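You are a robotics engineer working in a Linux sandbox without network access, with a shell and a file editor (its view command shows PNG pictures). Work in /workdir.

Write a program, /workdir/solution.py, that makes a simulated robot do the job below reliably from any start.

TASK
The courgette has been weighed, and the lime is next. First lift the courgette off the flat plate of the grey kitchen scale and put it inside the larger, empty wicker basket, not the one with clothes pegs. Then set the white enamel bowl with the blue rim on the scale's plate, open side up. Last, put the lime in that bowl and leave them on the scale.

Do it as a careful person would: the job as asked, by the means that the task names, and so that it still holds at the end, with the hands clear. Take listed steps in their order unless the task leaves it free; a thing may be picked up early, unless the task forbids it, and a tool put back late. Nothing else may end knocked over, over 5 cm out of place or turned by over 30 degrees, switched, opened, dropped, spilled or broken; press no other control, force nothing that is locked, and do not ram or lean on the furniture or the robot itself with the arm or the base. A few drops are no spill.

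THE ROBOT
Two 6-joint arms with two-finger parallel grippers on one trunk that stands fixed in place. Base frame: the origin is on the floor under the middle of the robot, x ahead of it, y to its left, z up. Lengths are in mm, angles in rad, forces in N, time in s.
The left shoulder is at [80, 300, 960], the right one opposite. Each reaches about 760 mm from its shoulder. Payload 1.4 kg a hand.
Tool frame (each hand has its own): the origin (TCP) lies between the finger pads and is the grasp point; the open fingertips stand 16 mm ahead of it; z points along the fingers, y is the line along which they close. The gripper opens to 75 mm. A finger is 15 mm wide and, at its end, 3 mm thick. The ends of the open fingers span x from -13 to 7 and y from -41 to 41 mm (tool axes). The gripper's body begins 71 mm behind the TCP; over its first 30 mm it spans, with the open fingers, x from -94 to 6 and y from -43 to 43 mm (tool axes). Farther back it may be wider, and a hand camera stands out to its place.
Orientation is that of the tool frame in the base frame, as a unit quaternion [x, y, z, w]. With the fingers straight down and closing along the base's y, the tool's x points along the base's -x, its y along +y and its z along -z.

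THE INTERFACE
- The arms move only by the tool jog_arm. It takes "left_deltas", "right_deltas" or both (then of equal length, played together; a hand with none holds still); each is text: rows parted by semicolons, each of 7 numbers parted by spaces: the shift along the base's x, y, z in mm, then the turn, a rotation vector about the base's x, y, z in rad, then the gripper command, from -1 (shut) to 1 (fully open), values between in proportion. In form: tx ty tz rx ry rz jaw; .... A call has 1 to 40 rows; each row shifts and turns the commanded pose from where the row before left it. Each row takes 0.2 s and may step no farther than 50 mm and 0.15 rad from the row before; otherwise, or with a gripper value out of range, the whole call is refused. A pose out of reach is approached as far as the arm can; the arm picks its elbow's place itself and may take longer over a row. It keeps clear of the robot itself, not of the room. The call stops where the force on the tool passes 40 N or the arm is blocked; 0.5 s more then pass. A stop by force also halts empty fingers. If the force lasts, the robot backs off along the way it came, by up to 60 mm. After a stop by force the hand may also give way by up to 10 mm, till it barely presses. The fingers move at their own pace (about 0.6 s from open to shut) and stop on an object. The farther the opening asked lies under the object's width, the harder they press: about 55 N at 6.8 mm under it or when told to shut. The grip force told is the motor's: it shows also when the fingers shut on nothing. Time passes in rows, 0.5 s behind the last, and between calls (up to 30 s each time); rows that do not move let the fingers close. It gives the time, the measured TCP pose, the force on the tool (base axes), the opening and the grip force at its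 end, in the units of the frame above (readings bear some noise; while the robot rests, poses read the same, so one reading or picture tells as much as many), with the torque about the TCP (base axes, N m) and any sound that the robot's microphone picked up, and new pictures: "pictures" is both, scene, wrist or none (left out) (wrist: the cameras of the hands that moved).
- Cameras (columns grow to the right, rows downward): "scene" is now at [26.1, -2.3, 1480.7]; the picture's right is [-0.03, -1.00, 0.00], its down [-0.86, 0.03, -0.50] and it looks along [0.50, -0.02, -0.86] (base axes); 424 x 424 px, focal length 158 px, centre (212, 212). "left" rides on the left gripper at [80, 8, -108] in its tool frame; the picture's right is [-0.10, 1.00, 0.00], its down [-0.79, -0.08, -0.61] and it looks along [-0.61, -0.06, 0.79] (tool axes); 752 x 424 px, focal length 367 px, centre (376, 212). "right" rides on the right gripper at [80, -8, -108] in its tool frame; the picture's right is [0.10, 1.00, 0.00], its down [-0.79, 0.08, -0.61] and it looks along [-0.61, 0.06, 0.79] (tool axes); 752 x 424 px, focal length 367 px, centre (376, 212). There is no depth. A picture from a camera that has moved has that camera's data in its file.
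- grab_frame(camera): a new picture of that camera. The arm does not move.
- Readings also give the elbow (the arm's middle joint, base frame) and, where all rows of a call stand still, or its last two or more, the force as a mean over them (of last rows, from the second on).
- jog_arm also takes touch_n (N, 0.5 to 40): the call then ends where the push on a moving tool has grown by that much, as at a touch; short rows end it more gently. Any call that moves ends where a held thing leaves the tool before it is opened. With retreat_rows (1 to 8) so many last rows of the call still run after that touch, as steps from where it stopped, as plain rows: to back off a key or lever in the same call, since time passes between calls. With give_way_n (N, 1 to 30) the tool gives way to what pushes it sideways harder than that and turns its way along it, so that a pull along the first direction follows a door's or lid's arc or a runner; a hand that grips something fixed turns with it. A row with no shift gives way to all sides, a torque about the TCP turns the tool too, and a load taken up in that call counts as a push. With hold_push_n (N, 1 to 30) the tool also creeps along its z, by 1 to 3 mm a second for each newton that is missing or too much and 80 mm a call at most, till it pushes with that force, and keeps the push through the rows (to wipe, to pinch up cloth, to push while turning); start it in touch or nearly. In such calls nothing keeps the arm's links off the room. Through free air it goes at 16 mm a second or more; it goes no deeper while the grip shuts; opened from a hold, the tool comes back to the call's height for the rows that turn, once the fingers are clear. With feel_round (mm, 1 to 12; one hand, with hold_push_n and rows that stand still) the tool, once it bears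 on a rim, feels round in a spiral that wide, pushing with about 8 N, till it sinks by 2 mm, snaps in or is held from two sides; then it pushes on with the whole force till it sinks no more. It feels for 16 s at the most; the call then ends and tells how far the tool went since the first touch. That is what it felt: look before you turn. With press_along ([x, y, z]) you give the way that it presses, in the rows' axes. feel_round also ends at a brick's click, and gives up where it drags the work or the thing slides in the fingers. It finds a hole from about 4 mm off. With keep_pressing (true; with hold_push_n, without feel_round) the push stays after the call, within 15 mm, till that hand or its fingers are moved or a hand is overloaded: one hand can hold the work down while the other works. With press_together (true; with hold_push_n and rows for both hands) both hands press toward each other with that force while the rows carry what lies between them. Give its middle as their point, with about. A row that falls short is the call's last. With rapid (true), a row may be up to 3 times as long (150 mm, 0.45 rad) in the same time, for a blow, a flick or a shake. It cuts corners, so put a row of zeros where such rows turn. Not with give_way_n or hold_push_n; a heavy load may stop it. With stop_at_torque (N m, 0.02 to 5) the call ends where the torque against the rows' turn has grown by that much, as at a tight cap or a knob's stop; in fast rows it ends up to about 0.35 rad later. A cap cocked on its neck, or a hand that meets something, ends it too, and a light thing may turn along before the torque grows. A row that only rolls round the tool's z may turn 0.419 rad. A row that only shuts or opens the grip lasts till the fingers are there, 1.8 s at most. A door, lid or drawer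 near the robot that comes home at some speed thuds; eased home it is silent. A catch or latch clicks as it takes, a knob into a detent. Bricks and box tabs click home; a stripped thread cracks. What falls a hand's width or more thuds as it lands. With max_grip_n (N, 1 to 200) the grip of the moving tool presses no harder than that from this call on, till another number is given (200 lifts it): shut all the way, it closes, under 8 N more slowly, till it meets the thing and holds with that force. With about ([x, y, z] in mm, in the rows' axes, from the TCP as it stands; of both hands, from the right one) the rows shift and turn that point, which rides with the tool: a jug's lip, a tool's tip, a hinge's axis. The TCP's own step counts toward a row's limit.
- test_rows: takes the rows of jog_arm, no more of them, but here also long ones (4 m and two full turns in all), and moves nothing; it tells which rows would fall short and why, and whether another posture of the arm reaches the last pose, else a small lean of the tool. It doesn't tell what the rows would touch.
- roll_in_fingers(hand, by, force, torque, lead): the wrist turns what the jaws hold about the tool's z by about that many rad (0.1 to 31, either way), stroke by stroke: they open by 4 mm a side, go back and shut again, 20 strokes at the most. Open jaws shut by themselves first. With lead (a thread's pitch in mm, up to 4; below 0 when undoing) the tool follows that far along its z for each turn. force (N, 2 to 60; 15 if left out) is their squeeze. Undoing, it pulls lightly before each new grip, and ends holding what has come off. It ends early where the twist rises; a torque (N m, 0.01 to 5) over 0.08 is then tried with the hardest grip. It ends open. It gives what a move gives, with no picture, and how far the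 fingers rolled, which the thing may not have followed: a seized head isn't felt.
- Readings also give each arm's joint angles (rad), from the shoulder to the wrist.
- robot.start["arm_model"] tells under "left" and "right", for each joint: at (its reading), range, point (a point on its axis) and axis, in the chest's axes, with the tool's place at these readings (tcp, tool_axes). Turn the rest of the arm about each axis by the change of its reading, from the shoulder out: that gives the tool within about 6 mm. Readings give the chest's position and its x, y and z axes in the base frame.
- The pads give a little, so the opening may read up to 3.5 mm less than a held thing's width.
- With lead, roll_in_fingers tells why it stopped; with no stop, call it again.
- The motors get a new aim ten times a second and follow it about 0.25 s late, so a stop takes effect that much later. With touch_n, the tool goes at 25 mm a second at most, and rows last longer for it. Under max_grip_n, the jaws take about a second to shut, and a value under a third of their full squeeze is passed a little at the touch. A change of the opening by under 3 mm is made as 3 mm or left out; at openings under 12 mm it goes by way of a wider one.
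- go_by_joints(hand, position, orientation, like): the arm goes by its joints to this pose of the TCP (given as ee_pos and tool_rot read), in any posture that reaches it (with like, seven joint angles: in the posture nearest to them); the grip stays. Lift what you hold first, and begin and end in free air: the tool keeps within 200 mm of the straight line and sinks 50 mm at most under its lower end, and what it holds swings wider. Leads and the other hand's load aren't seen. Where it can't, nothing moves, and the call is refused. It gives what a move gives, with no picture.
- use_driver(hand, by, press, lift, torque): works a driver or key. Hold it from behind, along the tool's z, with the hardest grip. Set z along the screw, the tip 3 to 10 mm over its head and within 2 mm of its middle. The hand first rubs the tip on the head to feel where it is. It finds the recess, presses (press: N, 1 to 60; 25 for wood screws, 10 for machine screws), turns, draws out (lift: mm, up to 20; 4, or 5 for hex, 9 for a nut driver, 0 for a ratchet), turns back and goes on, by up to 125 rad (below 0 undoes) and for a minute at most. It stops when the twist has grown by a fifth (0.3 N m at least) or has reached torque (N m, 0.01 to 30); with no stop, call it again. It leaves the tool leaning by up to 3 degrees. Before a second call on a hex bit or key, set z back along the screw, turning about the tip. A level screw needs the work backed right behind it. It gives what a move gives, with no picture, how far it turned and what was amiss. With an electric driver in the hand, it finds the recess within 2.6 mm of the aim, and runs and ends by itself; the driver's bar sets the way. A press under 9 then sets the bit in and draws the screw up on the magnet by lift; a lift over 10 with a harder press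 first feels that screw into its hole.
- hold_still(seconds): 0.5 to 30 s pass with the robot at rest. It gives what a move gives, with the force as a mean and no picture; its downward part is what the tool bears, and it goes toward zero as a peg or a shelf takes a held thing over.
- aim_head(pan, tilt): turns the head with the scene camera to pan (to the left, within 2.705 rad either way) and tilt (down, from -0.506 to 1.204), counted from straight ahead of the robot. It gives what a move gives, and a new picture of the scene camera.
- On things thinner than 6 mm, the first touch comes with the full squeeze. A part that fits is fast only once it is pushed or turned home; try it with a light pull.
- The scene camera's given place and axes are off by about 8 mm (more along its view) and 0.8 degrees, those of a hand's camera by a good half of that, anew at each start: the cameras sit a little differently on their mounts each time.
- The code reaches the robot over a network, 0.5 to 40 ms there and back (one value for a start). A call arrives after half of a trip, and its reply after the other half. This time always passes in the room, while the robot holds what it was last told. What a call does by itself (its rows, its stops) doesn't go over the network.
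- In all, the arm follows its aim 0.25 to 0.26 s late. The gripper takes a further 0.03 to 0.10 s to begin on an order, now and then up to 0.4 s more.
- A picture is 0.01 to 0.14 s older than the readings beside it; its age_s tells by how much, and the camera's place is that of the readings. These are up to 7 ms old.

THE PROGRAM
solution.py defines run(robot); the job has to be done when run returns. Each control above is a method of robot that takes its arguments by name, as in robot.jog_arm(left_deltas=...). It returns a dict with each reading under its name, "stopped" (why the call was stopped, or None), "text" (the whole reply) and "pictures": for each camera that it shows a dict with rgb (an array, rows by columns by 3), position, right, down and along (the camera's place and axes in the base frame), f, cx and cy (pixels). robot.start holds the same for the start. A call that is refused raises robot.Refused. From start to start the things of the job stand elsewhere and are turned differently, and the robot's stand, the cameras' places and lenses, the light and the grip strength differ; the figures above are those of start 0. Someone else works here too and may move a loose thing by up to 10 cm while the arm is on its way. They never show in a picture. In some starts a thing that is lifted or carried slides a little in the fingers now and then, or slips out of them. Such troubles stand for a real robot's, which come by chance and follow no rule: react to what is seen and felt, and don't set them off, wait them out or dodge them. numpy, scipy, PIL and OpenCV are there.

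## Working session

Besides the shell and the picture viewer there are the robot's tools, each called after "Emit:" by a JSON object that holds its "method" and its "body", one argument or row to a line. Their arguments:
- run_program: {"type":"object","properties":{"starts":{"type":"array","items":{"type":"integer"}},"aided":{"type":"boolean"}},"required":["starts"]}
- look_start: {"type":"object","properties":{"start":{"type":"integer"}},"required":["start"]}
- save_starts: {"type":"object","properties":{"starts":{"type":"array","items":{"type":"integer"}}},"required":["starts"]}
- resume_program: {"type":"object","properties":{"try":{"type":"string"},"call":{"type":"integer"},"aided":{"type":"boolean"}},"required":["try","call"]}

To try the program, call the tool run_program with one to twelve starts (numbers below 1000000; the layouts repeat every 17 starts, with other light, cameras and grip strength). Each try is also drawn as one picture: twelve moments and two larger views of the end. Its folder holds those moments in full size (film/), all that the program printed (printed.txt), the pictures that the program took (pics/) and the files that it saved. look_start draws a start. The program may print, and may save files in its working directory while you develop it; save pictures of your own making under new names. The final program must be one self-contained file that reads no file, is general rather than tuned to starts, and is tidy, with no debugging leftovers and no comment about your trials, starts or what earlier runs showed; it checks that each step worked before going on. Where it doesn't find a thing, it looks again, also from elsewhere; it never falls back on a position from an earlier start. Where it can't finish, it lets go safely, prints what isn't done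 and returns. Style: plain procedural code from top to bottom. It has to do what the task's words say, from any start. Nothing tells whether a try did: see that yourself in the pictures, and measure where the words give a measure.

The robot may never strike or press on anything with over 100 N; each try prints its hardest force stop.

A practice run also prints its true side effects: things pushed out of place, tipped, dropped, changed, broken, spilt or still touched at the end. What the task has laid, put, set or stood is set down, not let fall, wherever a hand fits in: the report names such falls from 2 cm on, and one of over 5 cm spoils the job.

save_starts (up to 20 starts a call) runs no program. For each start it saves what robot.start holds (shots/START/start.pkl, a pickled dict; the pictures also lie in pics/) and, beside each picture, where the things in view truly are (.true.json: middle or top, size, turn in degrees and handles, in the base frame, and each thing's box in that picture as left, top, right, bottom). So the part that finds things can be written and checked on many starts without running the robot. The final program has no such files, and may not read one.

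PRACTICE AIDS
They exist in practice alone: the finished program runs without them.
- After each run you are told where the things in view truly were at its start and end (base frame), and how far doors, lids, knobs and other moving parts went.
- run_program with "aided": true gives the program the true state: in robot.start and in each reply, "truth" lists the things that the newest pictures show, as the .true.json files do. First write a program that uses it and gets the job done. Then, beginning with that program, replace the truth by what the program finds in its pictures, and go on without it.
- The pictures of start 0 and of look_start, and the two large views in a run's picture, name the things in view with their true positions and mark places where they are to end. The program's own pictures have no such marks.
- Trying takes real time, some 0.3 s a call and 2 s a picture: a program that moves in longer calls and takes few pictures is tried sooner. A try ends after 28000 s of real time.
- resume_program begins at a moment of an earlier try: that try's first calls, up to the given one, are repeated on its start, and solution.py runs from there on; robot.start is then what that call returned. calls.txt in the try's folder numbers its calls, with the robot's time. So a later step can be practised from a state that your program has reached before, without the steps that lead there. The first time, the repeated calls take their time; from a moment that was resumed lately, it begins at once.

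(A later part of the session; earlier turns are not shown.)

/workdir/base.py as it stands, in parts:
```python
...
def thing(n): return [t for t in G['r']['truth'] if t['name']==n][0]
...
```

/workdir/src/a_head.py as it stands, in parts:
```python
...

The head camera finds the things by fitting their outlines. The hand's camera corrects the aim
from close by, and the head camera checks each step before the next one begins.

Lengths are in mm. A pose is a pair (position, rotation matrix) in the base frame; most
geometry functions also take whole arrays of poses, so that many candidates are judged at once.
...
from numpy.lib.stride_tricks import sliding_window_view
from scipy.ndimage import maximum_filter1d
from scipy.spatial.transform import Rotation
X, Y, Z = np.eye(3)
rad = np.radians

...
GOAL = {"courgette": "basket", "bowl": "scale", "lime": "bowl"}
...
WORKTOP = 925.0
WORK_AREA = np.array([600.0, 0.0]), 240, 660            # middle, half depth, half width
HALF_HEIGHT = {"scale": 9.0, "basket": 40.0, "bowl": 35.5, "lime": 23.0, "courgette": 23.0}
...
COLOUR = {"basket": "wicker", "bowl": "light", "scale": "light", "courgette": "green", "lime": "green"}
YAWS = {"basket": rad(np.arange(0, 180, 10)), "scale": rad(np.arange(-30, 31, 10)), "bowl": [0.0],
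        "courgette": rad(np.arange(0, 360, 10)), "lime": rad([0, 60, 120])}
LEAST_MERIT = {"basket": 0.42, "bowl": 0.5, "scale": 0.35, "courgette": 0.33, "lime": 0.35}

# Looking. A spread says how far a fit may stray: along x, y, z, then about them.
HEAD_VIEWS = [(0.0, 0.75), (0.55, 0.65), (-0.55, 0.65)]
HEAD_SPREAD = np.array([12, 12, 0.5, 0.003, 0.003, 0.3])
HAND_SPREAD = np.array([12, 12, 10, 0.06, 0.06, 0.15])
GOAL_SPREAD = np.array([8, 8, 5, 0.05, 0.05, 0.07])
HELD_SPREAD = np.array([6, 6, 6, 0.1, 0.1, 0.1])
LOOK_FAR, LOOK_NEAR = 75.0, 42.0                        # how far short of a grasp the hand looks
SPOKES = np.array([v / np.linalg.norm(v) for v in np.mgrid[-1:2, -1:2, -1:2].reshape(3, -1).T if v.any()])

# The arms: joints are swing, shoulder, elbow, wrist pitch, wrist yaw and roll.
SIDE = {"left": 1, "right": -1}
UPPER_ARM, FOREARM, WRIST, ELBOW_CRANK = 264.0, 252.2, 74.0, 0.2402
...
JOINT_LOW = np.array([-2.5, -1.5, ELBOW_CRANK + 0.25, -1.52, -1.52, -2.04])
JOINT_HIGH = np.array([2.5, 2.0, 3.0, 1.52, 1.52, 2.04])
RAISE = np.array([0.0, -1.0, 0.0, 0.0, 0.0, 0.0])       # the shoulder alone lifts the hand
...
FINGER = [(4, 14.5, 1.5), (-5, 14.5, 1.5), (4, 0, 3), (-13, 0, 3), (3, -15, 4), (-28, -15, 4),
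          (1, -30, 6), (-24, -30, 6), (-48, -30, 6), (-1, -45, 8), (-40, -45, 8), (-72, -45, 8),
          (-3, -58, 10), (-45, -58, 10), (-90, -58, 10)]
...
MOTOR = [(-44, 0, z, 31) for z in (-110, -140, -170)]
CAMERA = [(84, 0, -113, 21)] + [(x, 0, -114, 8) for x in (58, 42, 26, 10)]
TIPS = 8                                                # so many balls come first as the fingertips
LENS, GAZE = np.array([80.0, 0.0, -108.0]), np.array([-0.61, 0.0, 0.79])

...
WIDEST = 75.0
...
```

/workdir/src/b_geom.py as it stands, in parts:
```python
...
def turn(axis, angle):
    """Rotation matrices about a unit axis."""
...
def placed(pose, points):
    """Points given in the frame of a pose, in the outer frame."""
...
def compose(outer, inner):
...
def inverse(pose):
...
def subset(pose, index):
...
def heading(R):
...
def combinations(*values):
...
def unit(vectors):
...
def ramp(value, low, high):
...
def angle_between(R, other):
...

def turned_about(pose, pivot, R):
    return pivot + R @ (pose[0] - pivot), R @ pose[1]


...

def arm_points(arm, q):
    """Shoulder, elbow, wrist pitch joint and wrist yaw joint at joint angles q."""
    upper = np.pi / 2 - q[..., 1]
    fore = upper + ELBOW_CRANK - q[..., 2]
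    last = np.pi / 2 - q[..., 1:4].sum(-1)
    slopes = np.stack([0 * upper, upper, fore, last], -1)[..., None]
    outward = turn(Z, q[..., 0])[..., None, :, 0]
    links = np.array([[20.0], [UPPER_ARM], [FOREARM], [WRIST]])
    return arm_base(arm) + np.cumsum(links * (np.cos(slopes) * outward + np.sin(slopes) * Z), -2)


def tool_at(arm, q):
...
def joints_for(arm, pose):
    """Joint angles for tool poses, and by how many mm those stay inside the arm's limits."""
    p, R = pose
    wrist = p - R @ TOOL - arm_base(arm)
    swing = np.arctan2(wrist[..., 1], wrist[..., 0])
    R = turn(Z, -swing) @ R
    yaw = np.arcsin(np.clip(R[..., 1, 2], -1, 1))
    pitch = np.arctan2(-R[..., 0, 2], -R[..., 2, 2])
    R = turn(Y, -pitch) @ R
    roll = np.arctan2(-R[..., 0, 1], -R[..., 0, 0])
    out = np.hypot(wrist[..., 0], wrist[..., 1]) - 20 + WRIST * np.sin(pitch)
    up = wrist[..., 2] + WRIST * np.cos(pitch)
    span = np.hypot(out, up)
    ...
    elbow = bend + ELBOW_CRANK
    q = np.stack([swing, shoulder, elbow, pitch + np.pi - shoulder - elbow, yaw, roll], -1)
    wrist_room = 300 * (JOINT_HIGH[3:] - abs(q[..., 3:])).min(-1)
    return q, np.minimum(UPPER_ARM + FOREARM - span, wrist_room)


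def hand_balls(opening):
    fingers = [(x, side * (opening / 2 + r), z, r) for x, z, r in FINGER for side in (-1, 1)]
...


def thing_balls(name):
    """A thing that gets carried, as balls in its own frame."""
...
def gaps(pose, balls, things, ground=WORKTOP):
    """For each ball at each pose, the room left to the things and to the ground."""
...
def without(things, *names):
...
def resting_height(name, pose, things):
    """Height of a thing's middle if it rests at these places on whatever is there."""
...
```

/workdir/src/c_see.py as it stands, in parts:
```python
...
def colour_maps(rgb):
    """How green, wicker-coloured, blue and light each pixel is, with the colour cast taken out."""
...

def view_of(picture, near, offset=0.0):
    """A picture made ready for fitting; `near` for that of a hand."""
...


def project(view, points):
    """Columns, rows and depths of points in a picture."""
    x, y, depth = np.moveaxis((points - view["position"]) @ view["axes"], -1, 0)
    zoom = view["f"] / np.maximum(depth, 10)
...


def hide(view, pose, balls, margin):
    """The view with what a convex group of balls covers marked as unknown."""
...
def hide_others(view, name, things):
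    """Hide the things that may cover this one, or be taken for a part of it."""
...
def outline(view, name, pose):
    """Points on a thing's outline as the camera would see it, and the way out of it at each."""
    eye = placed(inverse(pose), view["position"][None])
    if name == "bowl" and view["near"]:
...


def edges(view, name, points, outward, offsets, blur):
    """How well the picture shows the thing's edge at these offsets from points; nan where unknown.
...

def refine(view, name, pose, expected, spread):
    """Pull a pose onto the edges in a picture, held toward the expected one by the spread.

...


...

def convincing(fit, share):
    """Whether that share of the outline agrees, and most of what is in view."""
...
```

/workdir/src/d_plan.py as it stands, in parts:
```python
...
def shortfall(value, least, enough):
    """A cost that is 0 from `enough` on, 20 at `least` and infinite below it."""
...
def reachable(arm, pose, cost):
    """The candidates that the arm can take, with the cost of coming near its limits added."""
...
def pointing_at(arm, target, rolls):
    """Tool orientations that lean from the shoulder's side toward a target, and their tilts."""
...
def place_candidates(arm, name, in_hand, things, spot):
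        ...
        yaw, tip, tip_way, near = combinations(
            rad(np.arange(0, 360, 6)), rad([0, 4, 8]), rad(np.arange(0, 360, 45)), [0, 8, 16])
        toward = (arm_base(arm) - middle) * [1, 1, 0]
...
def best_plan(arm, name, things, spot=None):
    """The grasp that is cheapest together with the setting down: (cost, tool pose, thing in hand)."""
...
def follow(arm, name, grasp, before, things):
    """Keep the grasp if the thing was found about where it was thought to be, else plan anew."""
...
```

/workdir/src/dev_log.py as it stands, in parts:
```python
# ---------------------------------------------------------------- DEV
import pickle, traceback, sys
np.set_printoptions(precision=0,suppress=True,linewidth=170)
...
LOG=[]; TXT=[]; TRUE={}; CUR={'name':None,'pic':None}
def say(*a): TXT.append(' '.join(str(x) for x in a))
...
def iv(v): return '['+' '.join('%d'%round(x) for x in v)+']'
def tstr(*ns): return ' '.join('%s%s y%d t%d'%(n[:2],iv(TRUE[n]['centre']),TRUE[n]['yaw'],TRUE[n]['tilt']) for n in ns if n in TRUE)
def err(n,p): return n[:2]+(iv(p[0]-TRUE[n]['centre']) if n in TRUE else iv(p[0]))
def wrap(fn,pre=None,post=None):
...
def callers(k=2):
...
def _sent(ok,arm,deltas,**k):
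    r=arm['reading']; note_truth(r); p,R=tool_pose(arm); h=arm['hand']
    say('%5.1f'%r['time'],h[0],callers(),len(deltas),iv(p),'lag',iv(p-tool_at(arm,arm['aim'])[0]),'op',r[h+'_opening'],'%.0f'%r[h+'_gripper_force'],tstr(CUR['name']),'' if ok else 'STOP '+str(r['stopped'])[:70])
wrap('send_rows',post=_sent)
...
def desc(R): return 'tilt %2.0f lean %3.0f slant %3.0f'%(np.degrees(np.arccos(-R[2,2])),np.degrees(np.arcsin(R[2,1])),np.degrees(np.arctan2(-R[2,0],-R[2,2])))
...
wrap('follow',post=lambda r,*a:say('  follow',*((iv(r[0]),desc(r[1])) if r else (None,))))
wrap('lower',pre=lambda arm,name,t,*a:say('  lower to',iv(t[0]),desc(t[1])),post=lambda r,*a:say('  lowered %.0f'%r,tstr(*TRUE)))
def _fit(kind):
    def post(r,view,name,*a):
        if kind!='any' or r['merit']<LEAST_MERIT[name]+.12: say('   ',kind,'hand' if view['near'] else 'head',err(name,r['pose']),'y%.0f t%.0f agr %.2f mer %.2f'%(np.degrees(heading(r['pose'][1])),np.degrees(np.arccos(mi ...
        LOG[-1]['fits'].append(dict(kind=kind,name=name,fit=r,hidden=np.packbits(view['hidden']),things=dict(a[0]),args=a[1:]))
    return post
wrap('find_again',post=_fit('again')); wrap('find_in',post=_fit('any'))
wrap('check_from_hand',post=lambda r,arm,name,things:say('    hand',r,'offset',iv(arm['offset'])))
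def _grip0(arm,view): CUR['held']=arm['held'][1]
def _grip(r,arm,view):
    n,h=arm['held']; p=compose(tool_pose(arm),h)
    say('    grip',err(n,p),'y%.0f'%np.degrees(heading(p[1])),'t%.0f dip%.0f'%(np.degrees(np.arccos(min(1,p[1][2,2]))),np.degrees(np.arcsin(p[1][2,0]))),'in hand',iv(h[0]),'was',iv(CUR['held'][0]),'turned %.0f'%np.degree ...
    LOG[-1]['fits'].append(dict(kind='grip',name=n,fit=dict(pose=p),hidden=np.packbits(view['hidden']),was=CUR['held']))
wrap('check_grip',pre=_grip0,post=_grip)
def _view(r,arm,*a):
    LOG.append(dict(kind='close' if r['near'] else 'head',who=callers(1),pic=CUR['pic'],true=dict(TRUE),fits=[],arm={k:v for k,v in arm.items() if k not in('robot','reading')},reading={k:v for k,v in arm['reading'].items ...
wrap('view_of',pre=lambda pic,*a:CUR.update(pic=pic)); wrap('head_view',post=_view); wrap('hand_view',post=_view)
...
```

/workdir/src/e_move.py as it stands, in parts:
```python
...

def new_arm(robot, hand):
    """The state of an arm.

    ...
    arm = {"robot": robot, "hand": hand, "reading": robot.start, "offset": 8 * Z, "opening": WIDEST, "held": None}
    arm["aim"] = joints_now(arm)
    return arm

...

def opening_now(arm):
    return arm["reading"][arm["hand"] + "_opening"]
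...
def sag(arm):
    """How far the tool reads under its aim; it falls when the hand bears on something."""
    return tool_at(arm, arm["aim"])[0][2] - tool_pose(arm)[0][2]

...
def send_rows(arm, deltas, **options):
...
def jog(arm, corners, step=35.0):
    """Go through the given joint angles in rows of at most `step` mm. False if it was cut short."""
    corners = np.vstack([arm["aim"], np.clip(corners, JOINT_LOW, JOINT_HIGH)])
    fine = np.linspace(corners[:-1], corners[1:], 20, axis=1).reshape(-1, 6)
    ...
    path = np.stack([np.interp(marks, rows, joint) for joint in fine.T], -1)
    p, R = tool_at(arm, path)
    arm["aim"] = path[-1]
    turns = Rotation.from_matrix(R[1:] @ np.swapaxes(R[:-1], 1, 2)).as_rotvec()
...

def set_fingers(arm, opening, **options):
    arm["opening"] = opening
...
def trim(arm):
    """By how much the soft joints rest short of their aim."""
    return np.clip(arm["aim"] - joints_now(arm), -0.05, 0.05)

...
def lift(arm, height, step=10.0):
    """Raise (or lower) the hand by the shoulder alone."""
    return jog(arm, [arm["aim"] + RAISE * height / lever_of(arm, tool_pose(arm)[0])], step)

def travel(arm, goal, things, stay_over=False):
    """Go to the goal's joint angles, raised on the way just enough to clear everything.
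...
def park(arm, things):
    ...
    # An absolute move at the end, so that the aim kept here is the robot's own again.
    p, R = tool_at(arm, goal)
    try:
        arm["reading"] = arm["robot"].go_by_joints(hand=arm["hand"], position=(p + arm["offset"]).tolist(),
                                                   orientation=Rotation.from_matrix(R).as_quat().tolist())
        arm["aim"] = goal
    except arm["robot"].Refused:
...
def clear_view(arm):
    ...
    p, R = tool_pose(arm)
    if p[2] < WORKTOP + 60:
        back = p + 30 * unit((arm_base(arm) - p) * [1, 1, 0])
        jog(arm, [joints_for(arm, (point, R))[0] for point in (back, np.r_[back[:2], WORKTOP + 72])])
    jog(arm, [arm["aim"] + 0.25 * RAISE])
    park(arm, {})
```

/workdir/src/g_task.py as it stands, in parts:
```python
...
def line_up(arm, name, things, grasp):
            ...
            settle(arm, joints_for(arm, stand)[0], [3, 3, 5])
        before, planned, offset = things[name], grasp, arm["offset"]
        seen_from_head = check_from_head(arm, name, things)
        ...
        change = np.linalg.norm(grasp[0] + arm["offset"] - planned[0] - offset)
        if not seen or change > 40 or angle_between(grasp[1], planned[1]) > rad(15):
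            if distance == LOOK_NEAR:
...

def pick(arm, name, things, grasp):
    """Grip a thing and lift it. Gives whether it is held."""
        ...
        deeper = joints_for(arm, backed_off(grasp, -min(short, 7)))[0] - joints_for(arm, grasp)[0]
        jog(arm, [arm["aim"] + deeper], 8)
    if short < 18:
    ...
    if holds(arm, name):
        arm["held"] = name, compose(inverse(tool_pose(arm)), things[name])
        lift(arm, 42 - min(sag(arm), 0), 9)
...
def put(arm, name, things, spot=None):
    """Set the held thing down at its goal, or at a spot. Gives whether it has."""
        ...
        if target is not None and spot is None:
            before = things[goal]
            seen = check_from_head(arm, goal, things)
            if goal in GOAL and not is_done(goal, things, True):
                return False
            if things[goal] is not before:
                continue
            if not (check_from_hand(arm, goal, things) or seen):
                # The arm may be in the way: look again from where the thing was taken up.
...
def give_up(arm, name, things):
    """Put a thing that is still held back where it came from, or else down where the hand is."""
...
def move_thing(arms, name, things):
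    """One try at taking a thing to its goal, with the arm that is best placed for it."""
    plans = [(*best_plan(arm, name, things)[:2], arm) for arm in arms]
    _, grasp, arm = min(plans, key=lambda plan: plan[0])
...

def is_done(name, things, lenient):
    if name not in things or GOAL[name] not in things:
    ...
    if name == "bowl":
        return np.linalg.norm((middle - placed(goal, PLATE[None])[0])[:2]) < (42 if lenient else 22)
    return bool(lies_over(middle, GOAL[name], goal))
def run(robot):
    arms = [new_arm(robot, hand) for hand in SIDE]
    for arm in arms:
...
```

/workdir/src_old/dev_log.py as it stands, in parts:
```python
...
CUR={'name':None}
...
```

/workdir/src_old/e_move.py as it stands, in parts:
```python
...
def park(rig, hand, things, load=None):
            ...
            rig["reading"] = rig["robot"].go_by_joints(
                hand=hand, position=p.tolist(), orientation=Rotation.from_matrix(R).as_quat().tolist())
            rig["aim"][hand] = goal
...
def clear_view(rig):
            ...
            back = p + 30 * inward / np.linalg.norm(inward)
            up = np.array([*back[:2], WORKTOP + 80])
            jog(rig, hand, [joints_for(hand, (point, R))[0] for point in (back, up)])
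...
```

```bash
cd /workdir && rm -rf src_v2 && cp -r src src_v2 && python - <<'E'
def sub(f,a,b,n=1):
    s=open(f).read(); assert s.count(a)>=1,(f,a); open(f,'w').write(s.replace(a,b))
def between(f,a,b,new):
    s=open(f).read(); i=s.index(a); j=s.index(b,i) if b else len(s); open(f,'w').write(s[:i]+new+s[j:])

H='src/a_head.py'
between(H,'The head camera finds the things','Lengths are in mm','''The head camera finds the things by fitting their outlines, and checks each step before the next
one begins. From the hands' pictures the program learns how far the joints and the head camera
are off, and so corrects its aim.

''')
between(H,'# Looking. A spread','SPOKES =','''# Looking.
HEAD_VIEWS = [(0.0, 0.75), (0.55, 0.65), (-0.55, 0.65)]
LOOK_FAR, LOOK_NEAR = 75.0, 42.0                        # how far short of a grasp the hand looks
OVERLOOK = np.array([-40.0, 0.0, 165.0])                # where the hand sees a whole thing best
''')
sub(H,'# The arms: joints are','''# Learning. Each slot of the belief has six unknowns: an arm's joint errors, or else a shift along
# x, y, z and a turn about them. A doubt is the covariance of six such numbers.
SLOT = {name: slice(6 * i, 6 * i + 6) for i, name in enumerate(["head", "left", "right", *COLOUR])}
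MOUNT_DOUBT = np.diag([4.5, 4.5, 7, 0.008, 0.008, 0.008]) ** 2
JOINT_DOUBT = np.diag(rad([1, 1.1, 1.5, 2, 1.7, 1.7])) ** 2
SEARCH_DOUBT = np.diag([12, 12, 10, 0.003, 0.003, 0.3]) ** 2
LOST_DOUBT = np.diag([25, 25, 12, 0.12, 0.12, 0.25]) ** 2
HELD_DOUBT = np.diag([5, 5, 5, 0.08, 0.08, 0.08]) ** 2
HEAD_YAW_NOISE = {"basket": 0.04, "bowl": 0.01, "scale": 0.03, "courgette": 0.05, "lime": 0.4}
HAND_NOISE = {"basket": [3, 3, 3, 0.015, 0.015, 0.015], "bowl": [2.5, 2.5, 2.5, 0.015, 0.015, 0.015],
              "scale": [2.5, 2.5, 2.5, 0.008, 0.008, 0.008], "courgette": [10, 2, 2, 0.1, 0.04, 0.03],
              "lime": [2, 2, 2, 0.1, 0.1, 0.1]}

# The arms: joints are''')
sub(H,'LENS, GAZE = np.array([80.0, 0.0, -108.0]), np.array([-0.61, 0.0, 0.79])','LENS = np.array([80.0, 0.0, -108.0])')

G='src/b_geom.py'
between(G,'def turned_about','def arm_points','''def nudged(pose, step):
    """A pose shifted by the first three numbers of a step, and turned by the last three."""
    return pose[0] + step[..., :3], Rotation.from_rotvec(step[..., 3:]).as_matrix() @ pose[1]


def step_between(pose, other):
    turned = Rotation.from_matrix(other[1] @ np.swapaxes(pose[1], -1, -2)).as_rotvec()
    return np.concatenate([other[0] - pose[0], turned], -1)


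def arm_base(arm):
    return np.array([60.0, 300.0 * SIDE[arm["hand"]], 960.0])


def bias(arm):
    """How far the joints are believed to stand from their readings."""
    return arm["belief"][arm["hand"]]


''')
between(G,'    wrist_room = 300','def hand_balls','''    read = q - bias(arm)
    stretch_room = (UPPER_ARM + FOREARM) * (1 - np.cos(np.maximum(read[..., 2] - ELBOW_CRANK, 0) / 2))
    return q, np.minimum(stretch_room, 300 * (JOINT_HIGH[3:] - abs(read[..., 3:])).min(-1))


''')

C='src/c_see.py'
between(C,'def view_of','def project','''def view_of(picture, near):
    """A picture made ready for fitting; `near` for that of a hand."""
    view = {key: picture[key] for key in ("f", "cx", "cy")} | colour_maps(picture["rgb"])
    camera = np.array(picture["position"]), np.array([picture["right"], picture["down"], picture["along"]]).T
    return view | {"near": near, "camera": camera, "hidden": np.zeros(picture["rgb"].shape[:2], np.uint8)}


''')
sub(C,'np.moveaxis((points - view["position"]) @ view["axes"], -1, 0)','np.moveaxis((points - view["camera"][0]) @ view["camera"][1], -1, 0)')
sub(C,'view["position"][None]','view["camera"][0][None]')
between(C,'def refine','def convincing','''def refine(view, name, pose, expected, doubt):
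    """Pull a pose onto the edges in a picture, held toward the expected one within the doubt.

    Gives a fit: the pose; the share of the outline that agrees with the picture; as its merit,
    that share less half of the share that is in view and does not agree; and how firmly the
    edges hold the pose, and how they still pull on it.
    """
    pace, coarse = (0.5, 1.0) if view["near"] else (1.2, 1.5)
    spring = np.linalg.inv(doubt)
    for reach in (16, 12, 9, 7, 6, 5, 5):
        points, outward = outline(view, name, pose)
        half = int(reach * coarse / pace)
        strength = edges(view, name, points, outward, pace * np.arange(-half - 6, half + 7), 3)
        in_view, strength = np.isfinite(strength[:, half]), np.nan_to_num(strength)
        best = (strength / (1 + np.linspace(-1, 1, 2 * half + 1)**2)).argmax(-1)
        weight = in_view * ramp(strength[np.arange(len(best)), best], 0.15, 0.5) / (1 + (2 * best / half - 2)**4)
        slopes = np.c_[outward, np.cross(points - pose[0], outward)]
        weighted = slopes.T * weight / (2.5 * coarse)**2
        firmness, pull = weighted @ slopes, weighted @ (best - half) * pace
        step = np.linalg.solve(firmness + spring, pull + spring @ step_between(pose, expected))
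        pose = nudged(pose, step)
    return {"pose": pose, "agrees": weight.mean(), "merit": 1.5 * weight.mean() - 0.5 * in_view.mean(),
            "firmness": firmness, "pull": pull - firmness @ step}


def best_guesses(view, name, guesses, apart):
    """Score all guesses roughly, and give the best few that differ."""
    scores, chosen = [], []
    for part in np.array_split(np.arange(len(guesses[0])), 1 + len(guesses[0]) // 500):
        points, outward = outline(view, name, subset(guesses, part))
        strength = edges(view, name, points[:, ::2], outward[:, ::2], 4.0 * np.arange(-4, 5), 1)
        liking = ramp(np.nan_to_num(strength) * [0.7, 0.9, 1, 0.9, 0.7], 0.1, 0.7).max(-1)
        scores.append(np.maximum(liking, 0.25 * np.isnan(strength[..., 2])).mean(-1))
    scores = np.concatenate(scores)
    while len(chosen) < 8 and scores.max() >= 0:
        p, R = subset(guesses, scores.argmax())
        scores[(np.linalg.norm(guesses[0] - p, axis=1) < apart) & (guesses[1][..., 0] @ R[:, 0] > 0.8)] = -1
        chosen.append((p, R))
    return chosen


def find_in(view, name, things, area):
    """The best fit of a thing that rests somewhere in an area."""
    middle, half_x, half_y = area
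    x, y, yaw = combinations(np.arange(-half_x, half_x + 1, 15), np.arange(-half_y, half_y + 1, 15), YAWS[name])
    p, R = np.c_[x + middle[0], y + middle[1], 0 * x], turn(Z, yaw)
    p = p + np.outer(resting_height(name, (p, R), things), Z)
    view, doubt = hide_others(view, name, things), SEARCH_DOUBT + LOST_DOUBT * view["near"]
    fits = [refine(view, name, guess, guess, doubt) for guess in best_guesses(view, name, (p, R), 20)]
    return max(fits, key=lambda fit: fit["merit"])


def find_near(view, name, pose, doubt):
    """The best fit of a thing that is expected at a pose, within a doubt."""
    guesses = nudged(pose, np.random.default_rng(0).multivariate_normal(np.zeros(6), doubt, 400))
    fits = [refine(view, name, guess, pose, doubt) for guess in [pose, *best_guesses(view, name, guesses, 8)]]
    astray = [step_between(pose, fit["pose"]) for fit in fits]
    return fits[np.argmax([fit["merit"] - 0.006 * step @ np.linalg.solve(doubt, step)
                           for fit, step in zip(fits, astray)])]


''')

M='src/e_move.py'
between(M,'def new_arm','def opening_now','''def new_arm(robot, hand, belief):
    """The state of an arm.

    sent: the joint readings it was last sent to. held: None, or (name, pose in the tool frame).
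    """
    arm = {"robot": robot, "hand": hand, "belief": belief, "reading": robot.start, "opening": WIDEST, "held": None}
    arm["sent"] = joints_read(arm)
    return arm


def joints_read(arm):
    reading, hand = arm["reading"], arm["hand"]
    pose = np.array(reading[hand + "_ee_pos"]), Rotation.from_quat(reading[hand + "_tool_rot"]).as_matrix()
    return joints_for(arm, pose)[0]


def joints_now(arm):
    return joints_read(arm) + bias(arm)


def aim_of(arm):
    return arm["sent"] + bias(arm)


def tool_pose(arm):
    return tool_at(arm, joints_now(arm))


def as_read(arm, pose):
    """What the robot would read with its tool truly at a pose."""
    return tool_at(arm, joints_for(arm, pose)[0] - bias(arm))


''')
sub(M,'tool_at(arm, arm["aim"])[0][2]','tool_at(arm, aim_of(arm))[0][2]')
sub(M,'            arm["aim"] = joints_now(arm)\n','            arm["sent"] = joints_read(arm)\n')
sub(M,'np.vstack([arm["aim"], np.clip(corners, JOINT_LOW, JOINT_HIGH)])','np.vstack([arm["sent"], np.clip(corners - bias(arm), JOINT_LOW, JOINT_HIGH)])')
between(M,'    p, R = tool_at(arm, path)\n','def set_fingers','''    arm["sent"] = path[-1]
    return send_rows(arm, step_between(tool_at(arm, path[:-1]), tool_at(arm, path[1:])))


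''')
sub(M,'np.clip(arm["aim"] - joints_now(arm), -0.05, 0.05)','np.clip(arm["sent"] - joints_read(arm), -0.05, 0.05)')
sub(M,'[arm["aim"] + RAISE','[aim_of(arm) + RAISE'); sub(M,'[arm["aim"] + 0.25','[aim_of(arm) + 0.25')
sub(M,'p, R = tool_at(arm, goal)\n','p, R = tool_at(arm, goal - bias(arm))\n')
sub(M,'position=(p + arm["offset"]).tolist()','position=p.tolist()'); sub(M,'arm["aim"] = goal','arm["sent"] = goal - bias(arm)')
sub(M,'WORKTOP + 72])','WORKTOP + 80])'); sub(M,'if p[2] < WORKTOP + 60','if p[2] < WORKTOP + 68')

open('src/f_look.py','w').write('''

# ---------------------------------------------------------------- learning from pictures

def new_belief():
    """The errors of the head camera's mount and of the joints, and the doubt about all unknowns."""
    doubt = block_diag(MOUNT_DOUBT, JOINT_DOUBT, JOINT_DOUBT, *[LOST_DOUBT] * len(COLOUR))
    return {"head": np.zeros(6), "left": np.zeros(6), "right": np.zeros(6), "doubt": doubt}


def renew_doubt(belief, name, own, by_head=0.0):
    """Forget what was learnt of a thing: it now has its own doubt, and moves so with the head's errors."""
    carry = np.eye(len(belief["doubt"]))
    carry[SLOT[name]] = 0
    carry[SLOT[name], SLOT["head"]][:3] = by_head
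    belief["doubt"] = carry @ belief["doubt"] @ carry.T
    belief["doubt"][SLOT[name], SLOT[name]] += own


def at_rest(view, name, pose, things):
    """A fitted pose made level, and moved along the line of sight to the height at which it would rest."""
    ray, R = pose[0] - view["camera"][0], turn(Z, heading(pose[1]))
    return pose[0] + ray / ray[2] * (resting_height(name, (pose[0], R), things) - pose[0][2]), R


def note(belief, view, name, fit, things):
    """Enter a thing that has been found anew."""
    things[name] = at_rest(view, name, fit["pose"], things)
    if view["near"]:
        renew_doubt(belief, name, LOST_DOUBT)
        return
    eye, axes = view["camera"]
    ray = things[name][0] - eye
    moves = np.c_[axes, np.cross(axes.T, ray).T]
    own = np.diag([5, 4, 1.5, 0.01, 0.01, HEAD_YAW_NOISE[name]]) ** 2
    renew_doubt(belief, name, own, moves - np.outer(ray / ray[2], moves[2]))


def outlook(arm, name, things):
    """How each unknown would shift and turn a thing in the hand's picture, and the doubt this leaves."""
    (middle, axes), tool = things[name], tool_pose(arm)
    moves = 1e4 * step_between(tool, tool_at(arm, joints_now(arm) + 1e-4 * np.eye(6)))
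    moves[:, :3] += np.cross(moves[:, 3:], middle - tool[0])
    slopes = np.zeros((6, len(arm["belief"]["doubt"])))
    slopes[:, SLOT[name]], slopes[:, SLOT[arm["hand"]]] = np.eye(6), -moves.T
    noise = block_diag(axes, axes) * HAND_NOISE[name]
    return slopes, slopes @ arm["belief"]["doubt"] @ slopes.T + noise @ noise.T


def learn(arm, name, things, fit):
    """Share out what a fit in the hand's picture shows over all unknowns: a Kalman filter's step."""
    belief, firmness = arm["belief"], fit["firmness"]
    slopes, doubt = outlook(arm, name, things)
    surprise = step_between(things[name], fit["pose"])
    if surprise @ np.linalg.solve(np.eye(6) + firmness @ doubt, firmness @ surprise) > 25:
        # No error of the robot explains this, so the thing does not lie as it was thought to.
        renew_doubt(belief, name, LOST_DOUBT)
        slopes, doubt = outlook(arm, name, things)
    gain = belief["doubt"] @ slopes.T @ np.linalg.inv(np.eye(6) + firmness @ doubt)
    step = gain @ (firmness @ surprise + fit["pull"])
    belief["doubt"] -= gain @ firmness @ slopes @ belief["doubt"]
    belief["doubt"][SLOT[arm["hand"]], SLOT[arm["hand"]]] += 0.02 * JOINT_DOUBT
    for part in ("head", *SIDE):
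        belief[part] = belief[part] + step[SLOT[part]]
    for other in things:
        things[other] = nudged(things[other], step[SLOT[other]])


# ---------------------------------------------------------------- looking

def hide_hand(view, arm, margin):
    """Hide the fingers and the gripper's body."""
    pose, balls, count = tool_pose(arm), hand_balls(opening_now(arm)), 2 * len(FINGER)
    for group in (balls[0:count:2], balls[1:count:2], balls[count:-len(CAMERA)]):
        view = hide(view, pose, group, margin)
    return view


def hide_load(view, arm, margin):
    if not arm["held"]:
        return view
    name, in_hand = arm["held"]
    return hide(view, compose(tool_pose(arm), in_hand), thing_balls(name), margin)


def head_view(arm, pan_tilt=HEAD_VIEWS[0]):
    """A picture from the head, with this arm hidden."""
    view = view_of(arm["robot"].aim_head(pan=pan_tilt[0], tilt=pan_tilt[1])["pictures"]["scene"], False)
    view["camera"] = compose(view["camera"], nudged(ORIGIN, arm["belief"]["head"]))
    joints = np.vstack([arm_points(arm, joints_now(arm)), placed(tool_pose(arm), np.array(MOTOR)[-1:, :3])])
    links = np.c_[joints, [60, 60, 45, 40, 35]]
    for i in range(len(links) - 1):
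        view = hide(view, ORIGIN, links[i:i + 2], 5)
    view = hide(view, tool_pose(arm), np.array(CAMERA, float), 10)
    return hide_load(hide_hand(view, arm, 10), arm, 12)


def hand_view(arm):
    """A picture from the hand, with its fingers hidden."""
    view = view_of(arm["robot"].grab_frame(camera=arm["hand"])["pictures"][arm["hand"]], True)
    view["mount"] = compose(inverse(tool_at(arm, joints_read(arm))), view["camera"])
    view["camera"] = compose(tool_pose(arm), view["mount"])
    return hide_hand(view, arm, 3)


def resting(arm, things):
    return without(things, arm["held"][0]) if arm["held"] else things


def find_missing(belief, view, things, known):
    """Add the things that are not found yet and that this view shows."""
    missing = without(COLOUR, *things)
    for name in missing:
        area = (known[name][0], 135, 135) if name in without(known, *GOAL) else WORK_AREA
        fit, least = find_in(view, name, things, area), LEAST_MERIT[name]
        if name == "courgette" and fit["merit"] < least and "basket" in things:
            # In the basket, half of it is behind the wall.
            fit, least = find_in(view, name, things, (things["basket"][0], 30, 30)), 0.08
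        if fit["merit"] > least:
            note(belief, view, name, fit, things)
    # These are found more exactly now that it is known what stands on what.
    for name in ("scale", "bowl", "lime"):
        if name in missing and name in things:
            note(belief, view, name, find_in(view, name, things, (things[name][0], 30, 30)), things)


def go_over(arm, point, things):
    """Take the empty hand to where its camera looks steeply down on a point. Gives whether it is there."""
    R, _ = pointing_at(arm, point, np.arange(-110, 111, 20))
    pose, cost, _ = reachable(arm, (point - R @ OVERLOOK, R), 40 * (R @ unit(OVERLOOK - LENS))[:, 2])
    cost = cost + shortfall(gaps(pose, hand_balls(WIDEST), {}).min(-1), 110, 130)
    return (np.isfinite(cost).any()
            and travel(arm, joints_for(arm, subset(pose, cost.argmin()))[0], things) is not None)


def survey(arms, known):
    """Find all things with the head; for any that is missing, turn it, then look with the hands."""
    things, belief = {}, arms[0]["belief"]
    for pan_tilt in HEAD_VIEWS:
        find_missing(belief, head_view(arms[0], pan_tilt), things, known)
        if len(things) == len(COLOUR):
            return things
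    for arm in arms:
        for y in (500, 300, 100):
            point = np.array([WORK_AREA[0][0], y * SIDE[arm["hand"]], WORKTOP])
            if len(things) < len(COLOUR) and go_over(arm, point, known | things):
                find_missing(belief, hand_view(arm), things, known)
        park(arm, known | things)
    return things


def check_from_head(arm, name, things):
    """What the head camera says of a thing: "there", "moved" (its pose is then renewed) or None."""
    view, others, before = head_view(arm), resting(arm, things), things[name]
    fit = find_near(hide_others(view, name, others), name, before, SEARCH_DOUBT)
    elsewhere = find_in(view, name, others, (before[0], 135, 135))
    if elsewhere["merit"] > fit["merit"] + 0.15:
        fit = elsewhere
    if not convincing(fit, 0.25):
        return None
    if np.linalg.norm(at_rest(view, name, fit["pose"], others)[0] - before[0]) < 18:
        return "there"
    note(arm["belief"], view, name, fit, things)
    return "moved"


def check_from_hand(arm, name, things):
    """Whether the hand's camera shows a thing. What it shows of it, and of the scale, is learnt from."""
    if name == "bowl":
        too_low = things[name][0][2] + HALF_HEIGHT[name] + 40 - placed(tool_pose(arm), LENS[None])[0, 2]
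        if too_low > 5:
            lift(arm, min(too_low, 40) + 12)
    view = hand_view(arm)
    if arm["held"]:
        check_grip(arm, view)
    view = hide_load(view, arm, 6)
    for each in dict.fromkeys(["scale", name]):
        view["camera"] = compose(tool_pose(arm), view["mount"])
        clear = hide_others(view, each, resting(arm, things))
        fit = find_near(clear, each, things[each], 2 * outlook(arm, each, things)[1])
        seen = convincing(fit, 0.3 if each in GOAL else 0.17)
        if seen:
            learn(arm, each, things, fit)
    return seen


def check_grip(arm, view):
    """Renew the pose of the held thing in the hand: it may have slid down or swivelled between the pads."""
    name, in_hand = arm["held"]
    tool = tool_pose(arm)
    pose, hinge = compose(tool, in_hand), tool[1][:, 1]
    play = np.array([[*np.cross(hinge, pose[0] - tool[0]), *hinge], [*Z, 0, 0, 0]]) * [[0.25], [10]]
    fit = find_near(view, name, pose, HELD_DOUBT + play.T @ play)
    if convincing(fit, 0.12):
        middle, axes = fit["pose"]
        if name == "courgette":
            # It is seen nearly end-on, which tells little of its place along its length.
            middle = middle - ((middle - pose[0]) @ axes[:, 0]) * axes[:, 0]
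        arm["held"] = name, compose(inverse(tool), (middle, axes))
''')
sub(H,'from scipy.ndimage','from scipy.linalg import block_diag\nfrom scipy.ndimage')
sub(H,'rad = np.radians','ORIGIN = np.zeros(3), np.eye(3)\nrad = np.radians')

T='src/g_task.py'
between(T,'        before, planned, offset','        if not seen or change','''        before, planned = things[name], as_read(arm, grasp)
        moved = check_from_head(arm, name, things) == "moved"
        seen = check_from_hand(arm, name, things)
        grasp = follow(arm, name, grasp, before, things) if seen or moved else None
        if grasp is None:
            return None
        change = np.linalg.norm(as_read(arm, grasp)[0] - planned[0])
''')
sub(T,'angle_between(grasp[1], planned[1]) > rad(15)','angle_between(as_read(arm, grasp)[1], planned[1]) > rad(17)')
sub(T,'[arm["aim"] + deeper]','[aim_of(arm) + deeper]')
sub(T,'arm["held"] = name, compose(inverse(tool_pose(arm)), things[name])','arm["held"] = name, between_pads(name, compose(inverse(tool_pose(arm)), things[name]))')
sub(T,'def pick(','''def between_pads(name, in_hand):
    """The pose of a thing in the tool frame once the pads have pushed it to their middle and squared it."""
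    middle, axes = in_hand
    if name == "bowl":
        return in_hand
    if name == "courgette":
        axes = nudged(in_hand, np.r_[0, 0, 0, np.cross(axes[:, 0], unit(axes[:, 0] * [1, 0, 1]))])[1]
    return middle * [1, 0, 1], axes


def pick(''')
between(T,'            before = things[goal]\n','            if not (check_from_hand','''            seen = check_from_head(arm, goal, things)
            if goal in GOAL and not is_done(goal, things, True):
                return False
            if seen == "moved":
                continue
''')
between(T,'    plans = [','def is_done','''    costs = [best_plan(arm, name, things)[0] for arm in arms]
    if min(costs) == np.inf:
        return
    arm, goal = arms[np.argmin(costs)], GOAL[name]
    if go_over(arm, things[goal][0], things):
        check_from_head(arm, goal, things)
        check_from_hand(arm, goal, things)
    grasp = best_plan(arm, name, things)[1]
    if grasp is not None and pick(arm, name, things, grasp) and not put(arm, name, things):
        give_up(arm, name, things)
    park(arm, things)


''')
sub(T,'(42 if lenient else 22)','(42 if lenient else 28)')
sub(T,'    arms = [new_arm(robot, hand) for hand in SIDE]','    belief = new_belief()\n    arms = [new_arm(robot, hand, belief) for hand in SIDE]')
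sub('src/d_plan.py','rad([0, 4, 8]), rad(np.arange(0, 360, 45))','rad([0, 4, 8, 12]), rad(np.arange(0, 360, 45))')

D='src/dev_log.py'
sub(D,"tool_at(arm,arm['aim'])","tool_at(arm,aim_of(arm))")
between(D,'def _fit(kind)','def _grip0','''def _fit(kind):
    def post(r,view,name,*a):
        who=callers(1)
        if who!='check_grip' and (kind!='any' or (who=='find_missing' and r['merit']<LEAST_MERIT[name]+.1)): say('   ',kind,'hand' if view['near'] else 'head',err(name,r['pose']),'y%.0f t%.0f agr %.2f mer %.2f'%(np.degrees(heading(r['pose'][1])),np.degrees(np.arccos(min(1,r['pose'][1][2,2]))),r['agrees'],r['merit']))
        CUR['fit']=r
        LOG[-1]['fits'].append(dict(kind=kind,who=who,name=name,fit=r,hidden=np.packbits(view['hidden']),camera=view['camera'],args=copy.deepcopy(a)))
    return post
wrap('find_near',post=_fit('near')); wrap('find_in',post=_fit('any'))
wrap('check_from_head',post=lambda r,arm,name,things:r=='there' or say('    head says',r,err(name,things[name])))
wrap('check_from_hand',post=lambda r,arm,name,things:say('    hand',r,'bias',iv(10*np.degrees(bias(arm))),*[err(n,things[n]) for n in resting(arm,things)]))
wrap('renew_doubt',pre=lambda b,name,*a:callers(1)=='learn' and say('    SURPRISE',name))
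''')
sub(D,"import pickle,","import copy, pickle,")
sub(D,"tstr(n))\n    LOG[-1]['fits'].append(dict(kind='grip',name=n,fit=dict(pose=p),hidden=np.packbits(view['hidden']),was=CUR['held']))","'agr %.2f mer %.2f'%(CUR['fit']['agrees'],CUR['fit']['merit']),tstr(n))")
sub(D,"arm={k:v for k,v in arm.items() if k not in('robot','reading')}","arm=copy.deepcopy({k:v for k,v in arm.items() if k not in('robot','reading')})")
sub(D,"say('  lower to',iv(t[0]),desc(t[1]))","say('  lower to',iv(t[0]),desc(t[1]),'thing at',iv(compose(t,arm['held'][1])[0]),'held err',err(name,compose(tool_pose(arm),arm['held'][1])))")
sub(D,"post=lambda r,*a:say('  lowered %.0f'%r,tstr(*TRUE))","post=lambda r,arm,name,*a:say('  lowered %.0f'%r,'held err',err(name,compose(tool_pose(arm),arm['held'][1])),tstr(name,GOAL[name]))")
E
bash dev.sh; python -c "import solution"; grep -n 'offset\|"aim"\|turned_about\|SPREAD\|GAZE' src/[a-g]_*.py
```

```text
src/c_see.py:109:def edges(view, name, points, outward, offsets, blur):
src/c_see.py:110:    """How well the picture shows the thing's edge at these offsets from points; nan where unknown.
src/c_see.py:112:    The filter uses up 2 * blur offsets at either end.
src/c_see.py:115:    column, row, depth = project(view, points[..., None, :] + offsets[:, None] * outward[..., None, :])
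```

Emit:
{"method": "run_program", "body": {
  "starts": [30,33,34],
  "aided": true
}}

```text
start 30: the program ran to its end; ended at 179 s after 95 calls; force stops 0; side effects: none; picture: runs/012_start30/film.png
truly, at the start (base frame, mm): courgette middle [600.0, 21.0, 966.0], turned -90.0 degrees; mending basket middle [584.0, -340.0, 965.0], turned -54.0 degrees; enamel bowl middle [600.0, 353.0, 961.0], turned -87.0 degrees; kitchen scale pan top [608.0, 21.0, 943.0], turned -90.0 degrees; lime middle [574.0, 178.0, 948.0], turned -51.0 degrees; kitchen scale middle [590.0, 21.0, 934.0], turned -90.0 degrees; card laundry ticket middle [760.0, 310.0, 925.0], turned -90.0 degrees; cells drawer middle [767.0, 295.0, 772.0], slid to 0.0 (shut 0.0, open 460.0); card laundry ticket middle [820.0, 310.0, 925.0], turned -95.0 degrees
truly, at the end (base frame, mm): courgette middle [585.0, -334.0, 952.0], turned -20.0 degrees; mending basket middle [584.0, -339.0, 965.0], turned -53.0 degrees; enamel bowl middle [609.0, 17.0, 979.0], turned -91.0 degrees; kitchen scale pan top [608.0, 21.0, 943.0], turned -90.0 degrees; lime middle [629.0, -2.0, 970.0], turned -25.0 degrees; rechargeable cell middle [561.0, 591.0, 932.0], turned -96.0 degrees
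truly, parts that move: cells drawer slides from 0 (shut) to 460 (open) mm: 0 at the start, 0 to 0 on the way, 0 at the end; pegs drawer slides from 0 (shut) to 460 (open) mm: 0.2 at the start, 0.2 to 0.2 on the way, 0.2 at the end; peg leg ck turns from 0 (shut) to 17 (open) degrees: -0 at the start, -0 to -0 on the way, -0 at the end; kitchen scale tare button slides from 0 (shut) to 2 (open) mm: -0 at the start, -0 to -0 on the way, -0 at the end; peg leg cl turns from 0 (shut) to 17 (open) degrees: -0 at the start, -0 to -0 on the way, -0 at the end; pods drawer slides from 0 (shut) to 460 (open) mm: 0 at the start, 0 to 0 on the way, 0 at the end; moisture meter switch turns from 0 (shut) to 36 (open) degrees: -0 at the start, -0 to -0 on the way, -0 at the end

start 33: the program ran to its end; ended at 178 s after 102 calls; force stops 0; side effects: none; picture: runs/012_start33/film.png
truly, at the start (base frame, mm): courgette middle [600.0, 19.0, 966.0], turned -90.0 degrees; mending basket middle [613.0, -306.0, 965.0], turned 104.0 degrees; enamel bowl middle [597.0, 398.0, 961.0], turned 40.0 degrees; kitchen scale pan top [608.0, 19.0, 943.0], turned -90.0 degrees; lime middle [569.0, 199.0, 948.0], turned -1.0 degrees; kitchen scale middle [590.0, 19.0, 934.0], turned -90.0 degrees; card laundry ticket middle [760.0, 310.0, 925.0], turned -90.0 degrees; cells drawer middle [767.0, 295.0, 772.0], slid to 0.0 (shut 0.0, open 460.0); pegs drawer middle [767.0, -360.0, 772.0], slid to 0.2 (shut 0.0, open 460.0); laundry pod middle [784.0, -170.0, 933.0], turned -76.0 degrees; card laundry ticket middle [820.0, 310.0, 925.0], turned -95.0 degrees
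truly, at the end (base frame, mm): courgette middle [623.0, -314.0, 954.0], turned -103.0 degrees; mending basket middle [613.0, -308.0, 965.0], turned 104.0 degrees; enamel bowl middle [616.0, 15.0, 979.0], turned 45.0 degrees; kitchen scale pan top [608.0, 19.0, 943.0], turned -90.0 degrees; lime middle [633.0, 8.0, 970.0], turned 32.0 degrees; rechargeable cell middle [561.0, 591.0, 932.0], turned -96.0 degrees
truly, parts that move: cells drawer slides from 0 (shut) to 460 (open) mm: 0 at the start, 0 to 0 on the way, 0 at the end; pegs drawer slides from 0 (shut) to 460 (open) mm: 0.2 at the start, 0.2 to 0.2 on the way, 0.2 at the end; kitchen scale tare button slides from 0 (shut) to 2 (open) mm: -0 at the start, -0 to -0 on the way, -0 at the end; moisture meter switch turns from 0 (shut) to 36 (open) degrees: -0 at the start, -0 to -0 on the way, -0 at the end; button press ram slides from 0 (shut) to 64 (open) mm: 0 at the start, 0 to 0 on the way, 0 at the end; pods drawer slides from 0 (shut) to 460 (open) mm: 0 at the start, 0 to 0 on the way, 0 at the end; tealights drawer slides from 0 (shut) to 460 (open) mm: 0 at the start, 0 to 0 on the way, 0 at the end

start 34: the program ran to its end; ended at 172 s after 96 calls; force stops 0; side effects: none; picture: runs/012_start34/film.png
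truly, at the start (base frame, mm): courgette middle [550.0, -59.0, 966.0], turned -90.0 degrees; mending basket middle [551.0, -457.0, 965.0], turned -32.0 degrees; enamel bowl middle [531.0, 295.0, 961.0], turned -26.0 degrees; kitchen scale pan top [558.0, -59.0, 943.0], turned -90.0 degrees; lime middle [510.0, 100.0, 948.0], turned 39.0 degrees; kitchen scale middle [540.0, -59.0, 934.0], turned -90.0 degrees; card laundry ticket middle [710.0, 360.0, 925.0], turned -90.0 degrees; pegs drawer middle [717.0, -310.0, 772.0], slid to 0.2 (shut 0.0, open 460.0); cells drawer middle [717.0, 345.0, 772.0], slid to 0.0 (shut 0.0, open 460.0); rechargeable cell middle [561.0, 641.0, 932.0], turned -89.0 degrees
truly, at the end (base frame, mm): courgette middle [547.0, -454.0, 954.0], turned 177.0 degrees; mending basket middle [551.0, -457.0, 965.0], turned -31.0 degrees; enamel bowl middle [564.0, -70.0, 979.0], turned -32.0 degrees; kitchen scale pan top [558.0, -59.0, 943.0], turned -90.0 degrees; lime middle [574.0, -64.0, 970.0], turned 41.0 degrees; rechargeable cell middle [511.0, 641.0, 932.0], turned -96.0 degrees; rechargeable cell middle [561.0, 641.0, 932.0], turned -89.0 degrees
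truly, parts that move: pegs drawer slides from 0 (shut) to 460 (open) mm: 0.2 at the start, 0.2 to 0.2 on the way, 0.2 at the end; cells drawer slides from 0 (shut) to 460 (open) mm: 0 at the start, 0 to 0 on the way, 0 at the end; peg leg cn turns from 0 (shut) to 17 (open) degrees: -0 at the start, -0 to -0 on the way, -0 at the end; peg leg ck turns from 0 (shut) to 17 (open) degrees: -0 at the start, -0 to -0 on the way, -0 at the end; peg leg co turns from 0 (shut) to 17 (open) degrees: -0 at the start, -0 to -0 on the way, -0 at the end; peg leg cl turns from 0 (shut) to 17 (open) degrees: -0 at the start, -0 to -0 on the way, -0 at the end; kitchen scale tare button slides from 0 (shut) to 2 (open) mm: -0 at the start, -0 to -0 on the way, -0 at the end; moisture meter switch turns from 0 (shut) to 36 (open) degrees: -0 at the start, -0 to -0 on the way, -0 at the end
```

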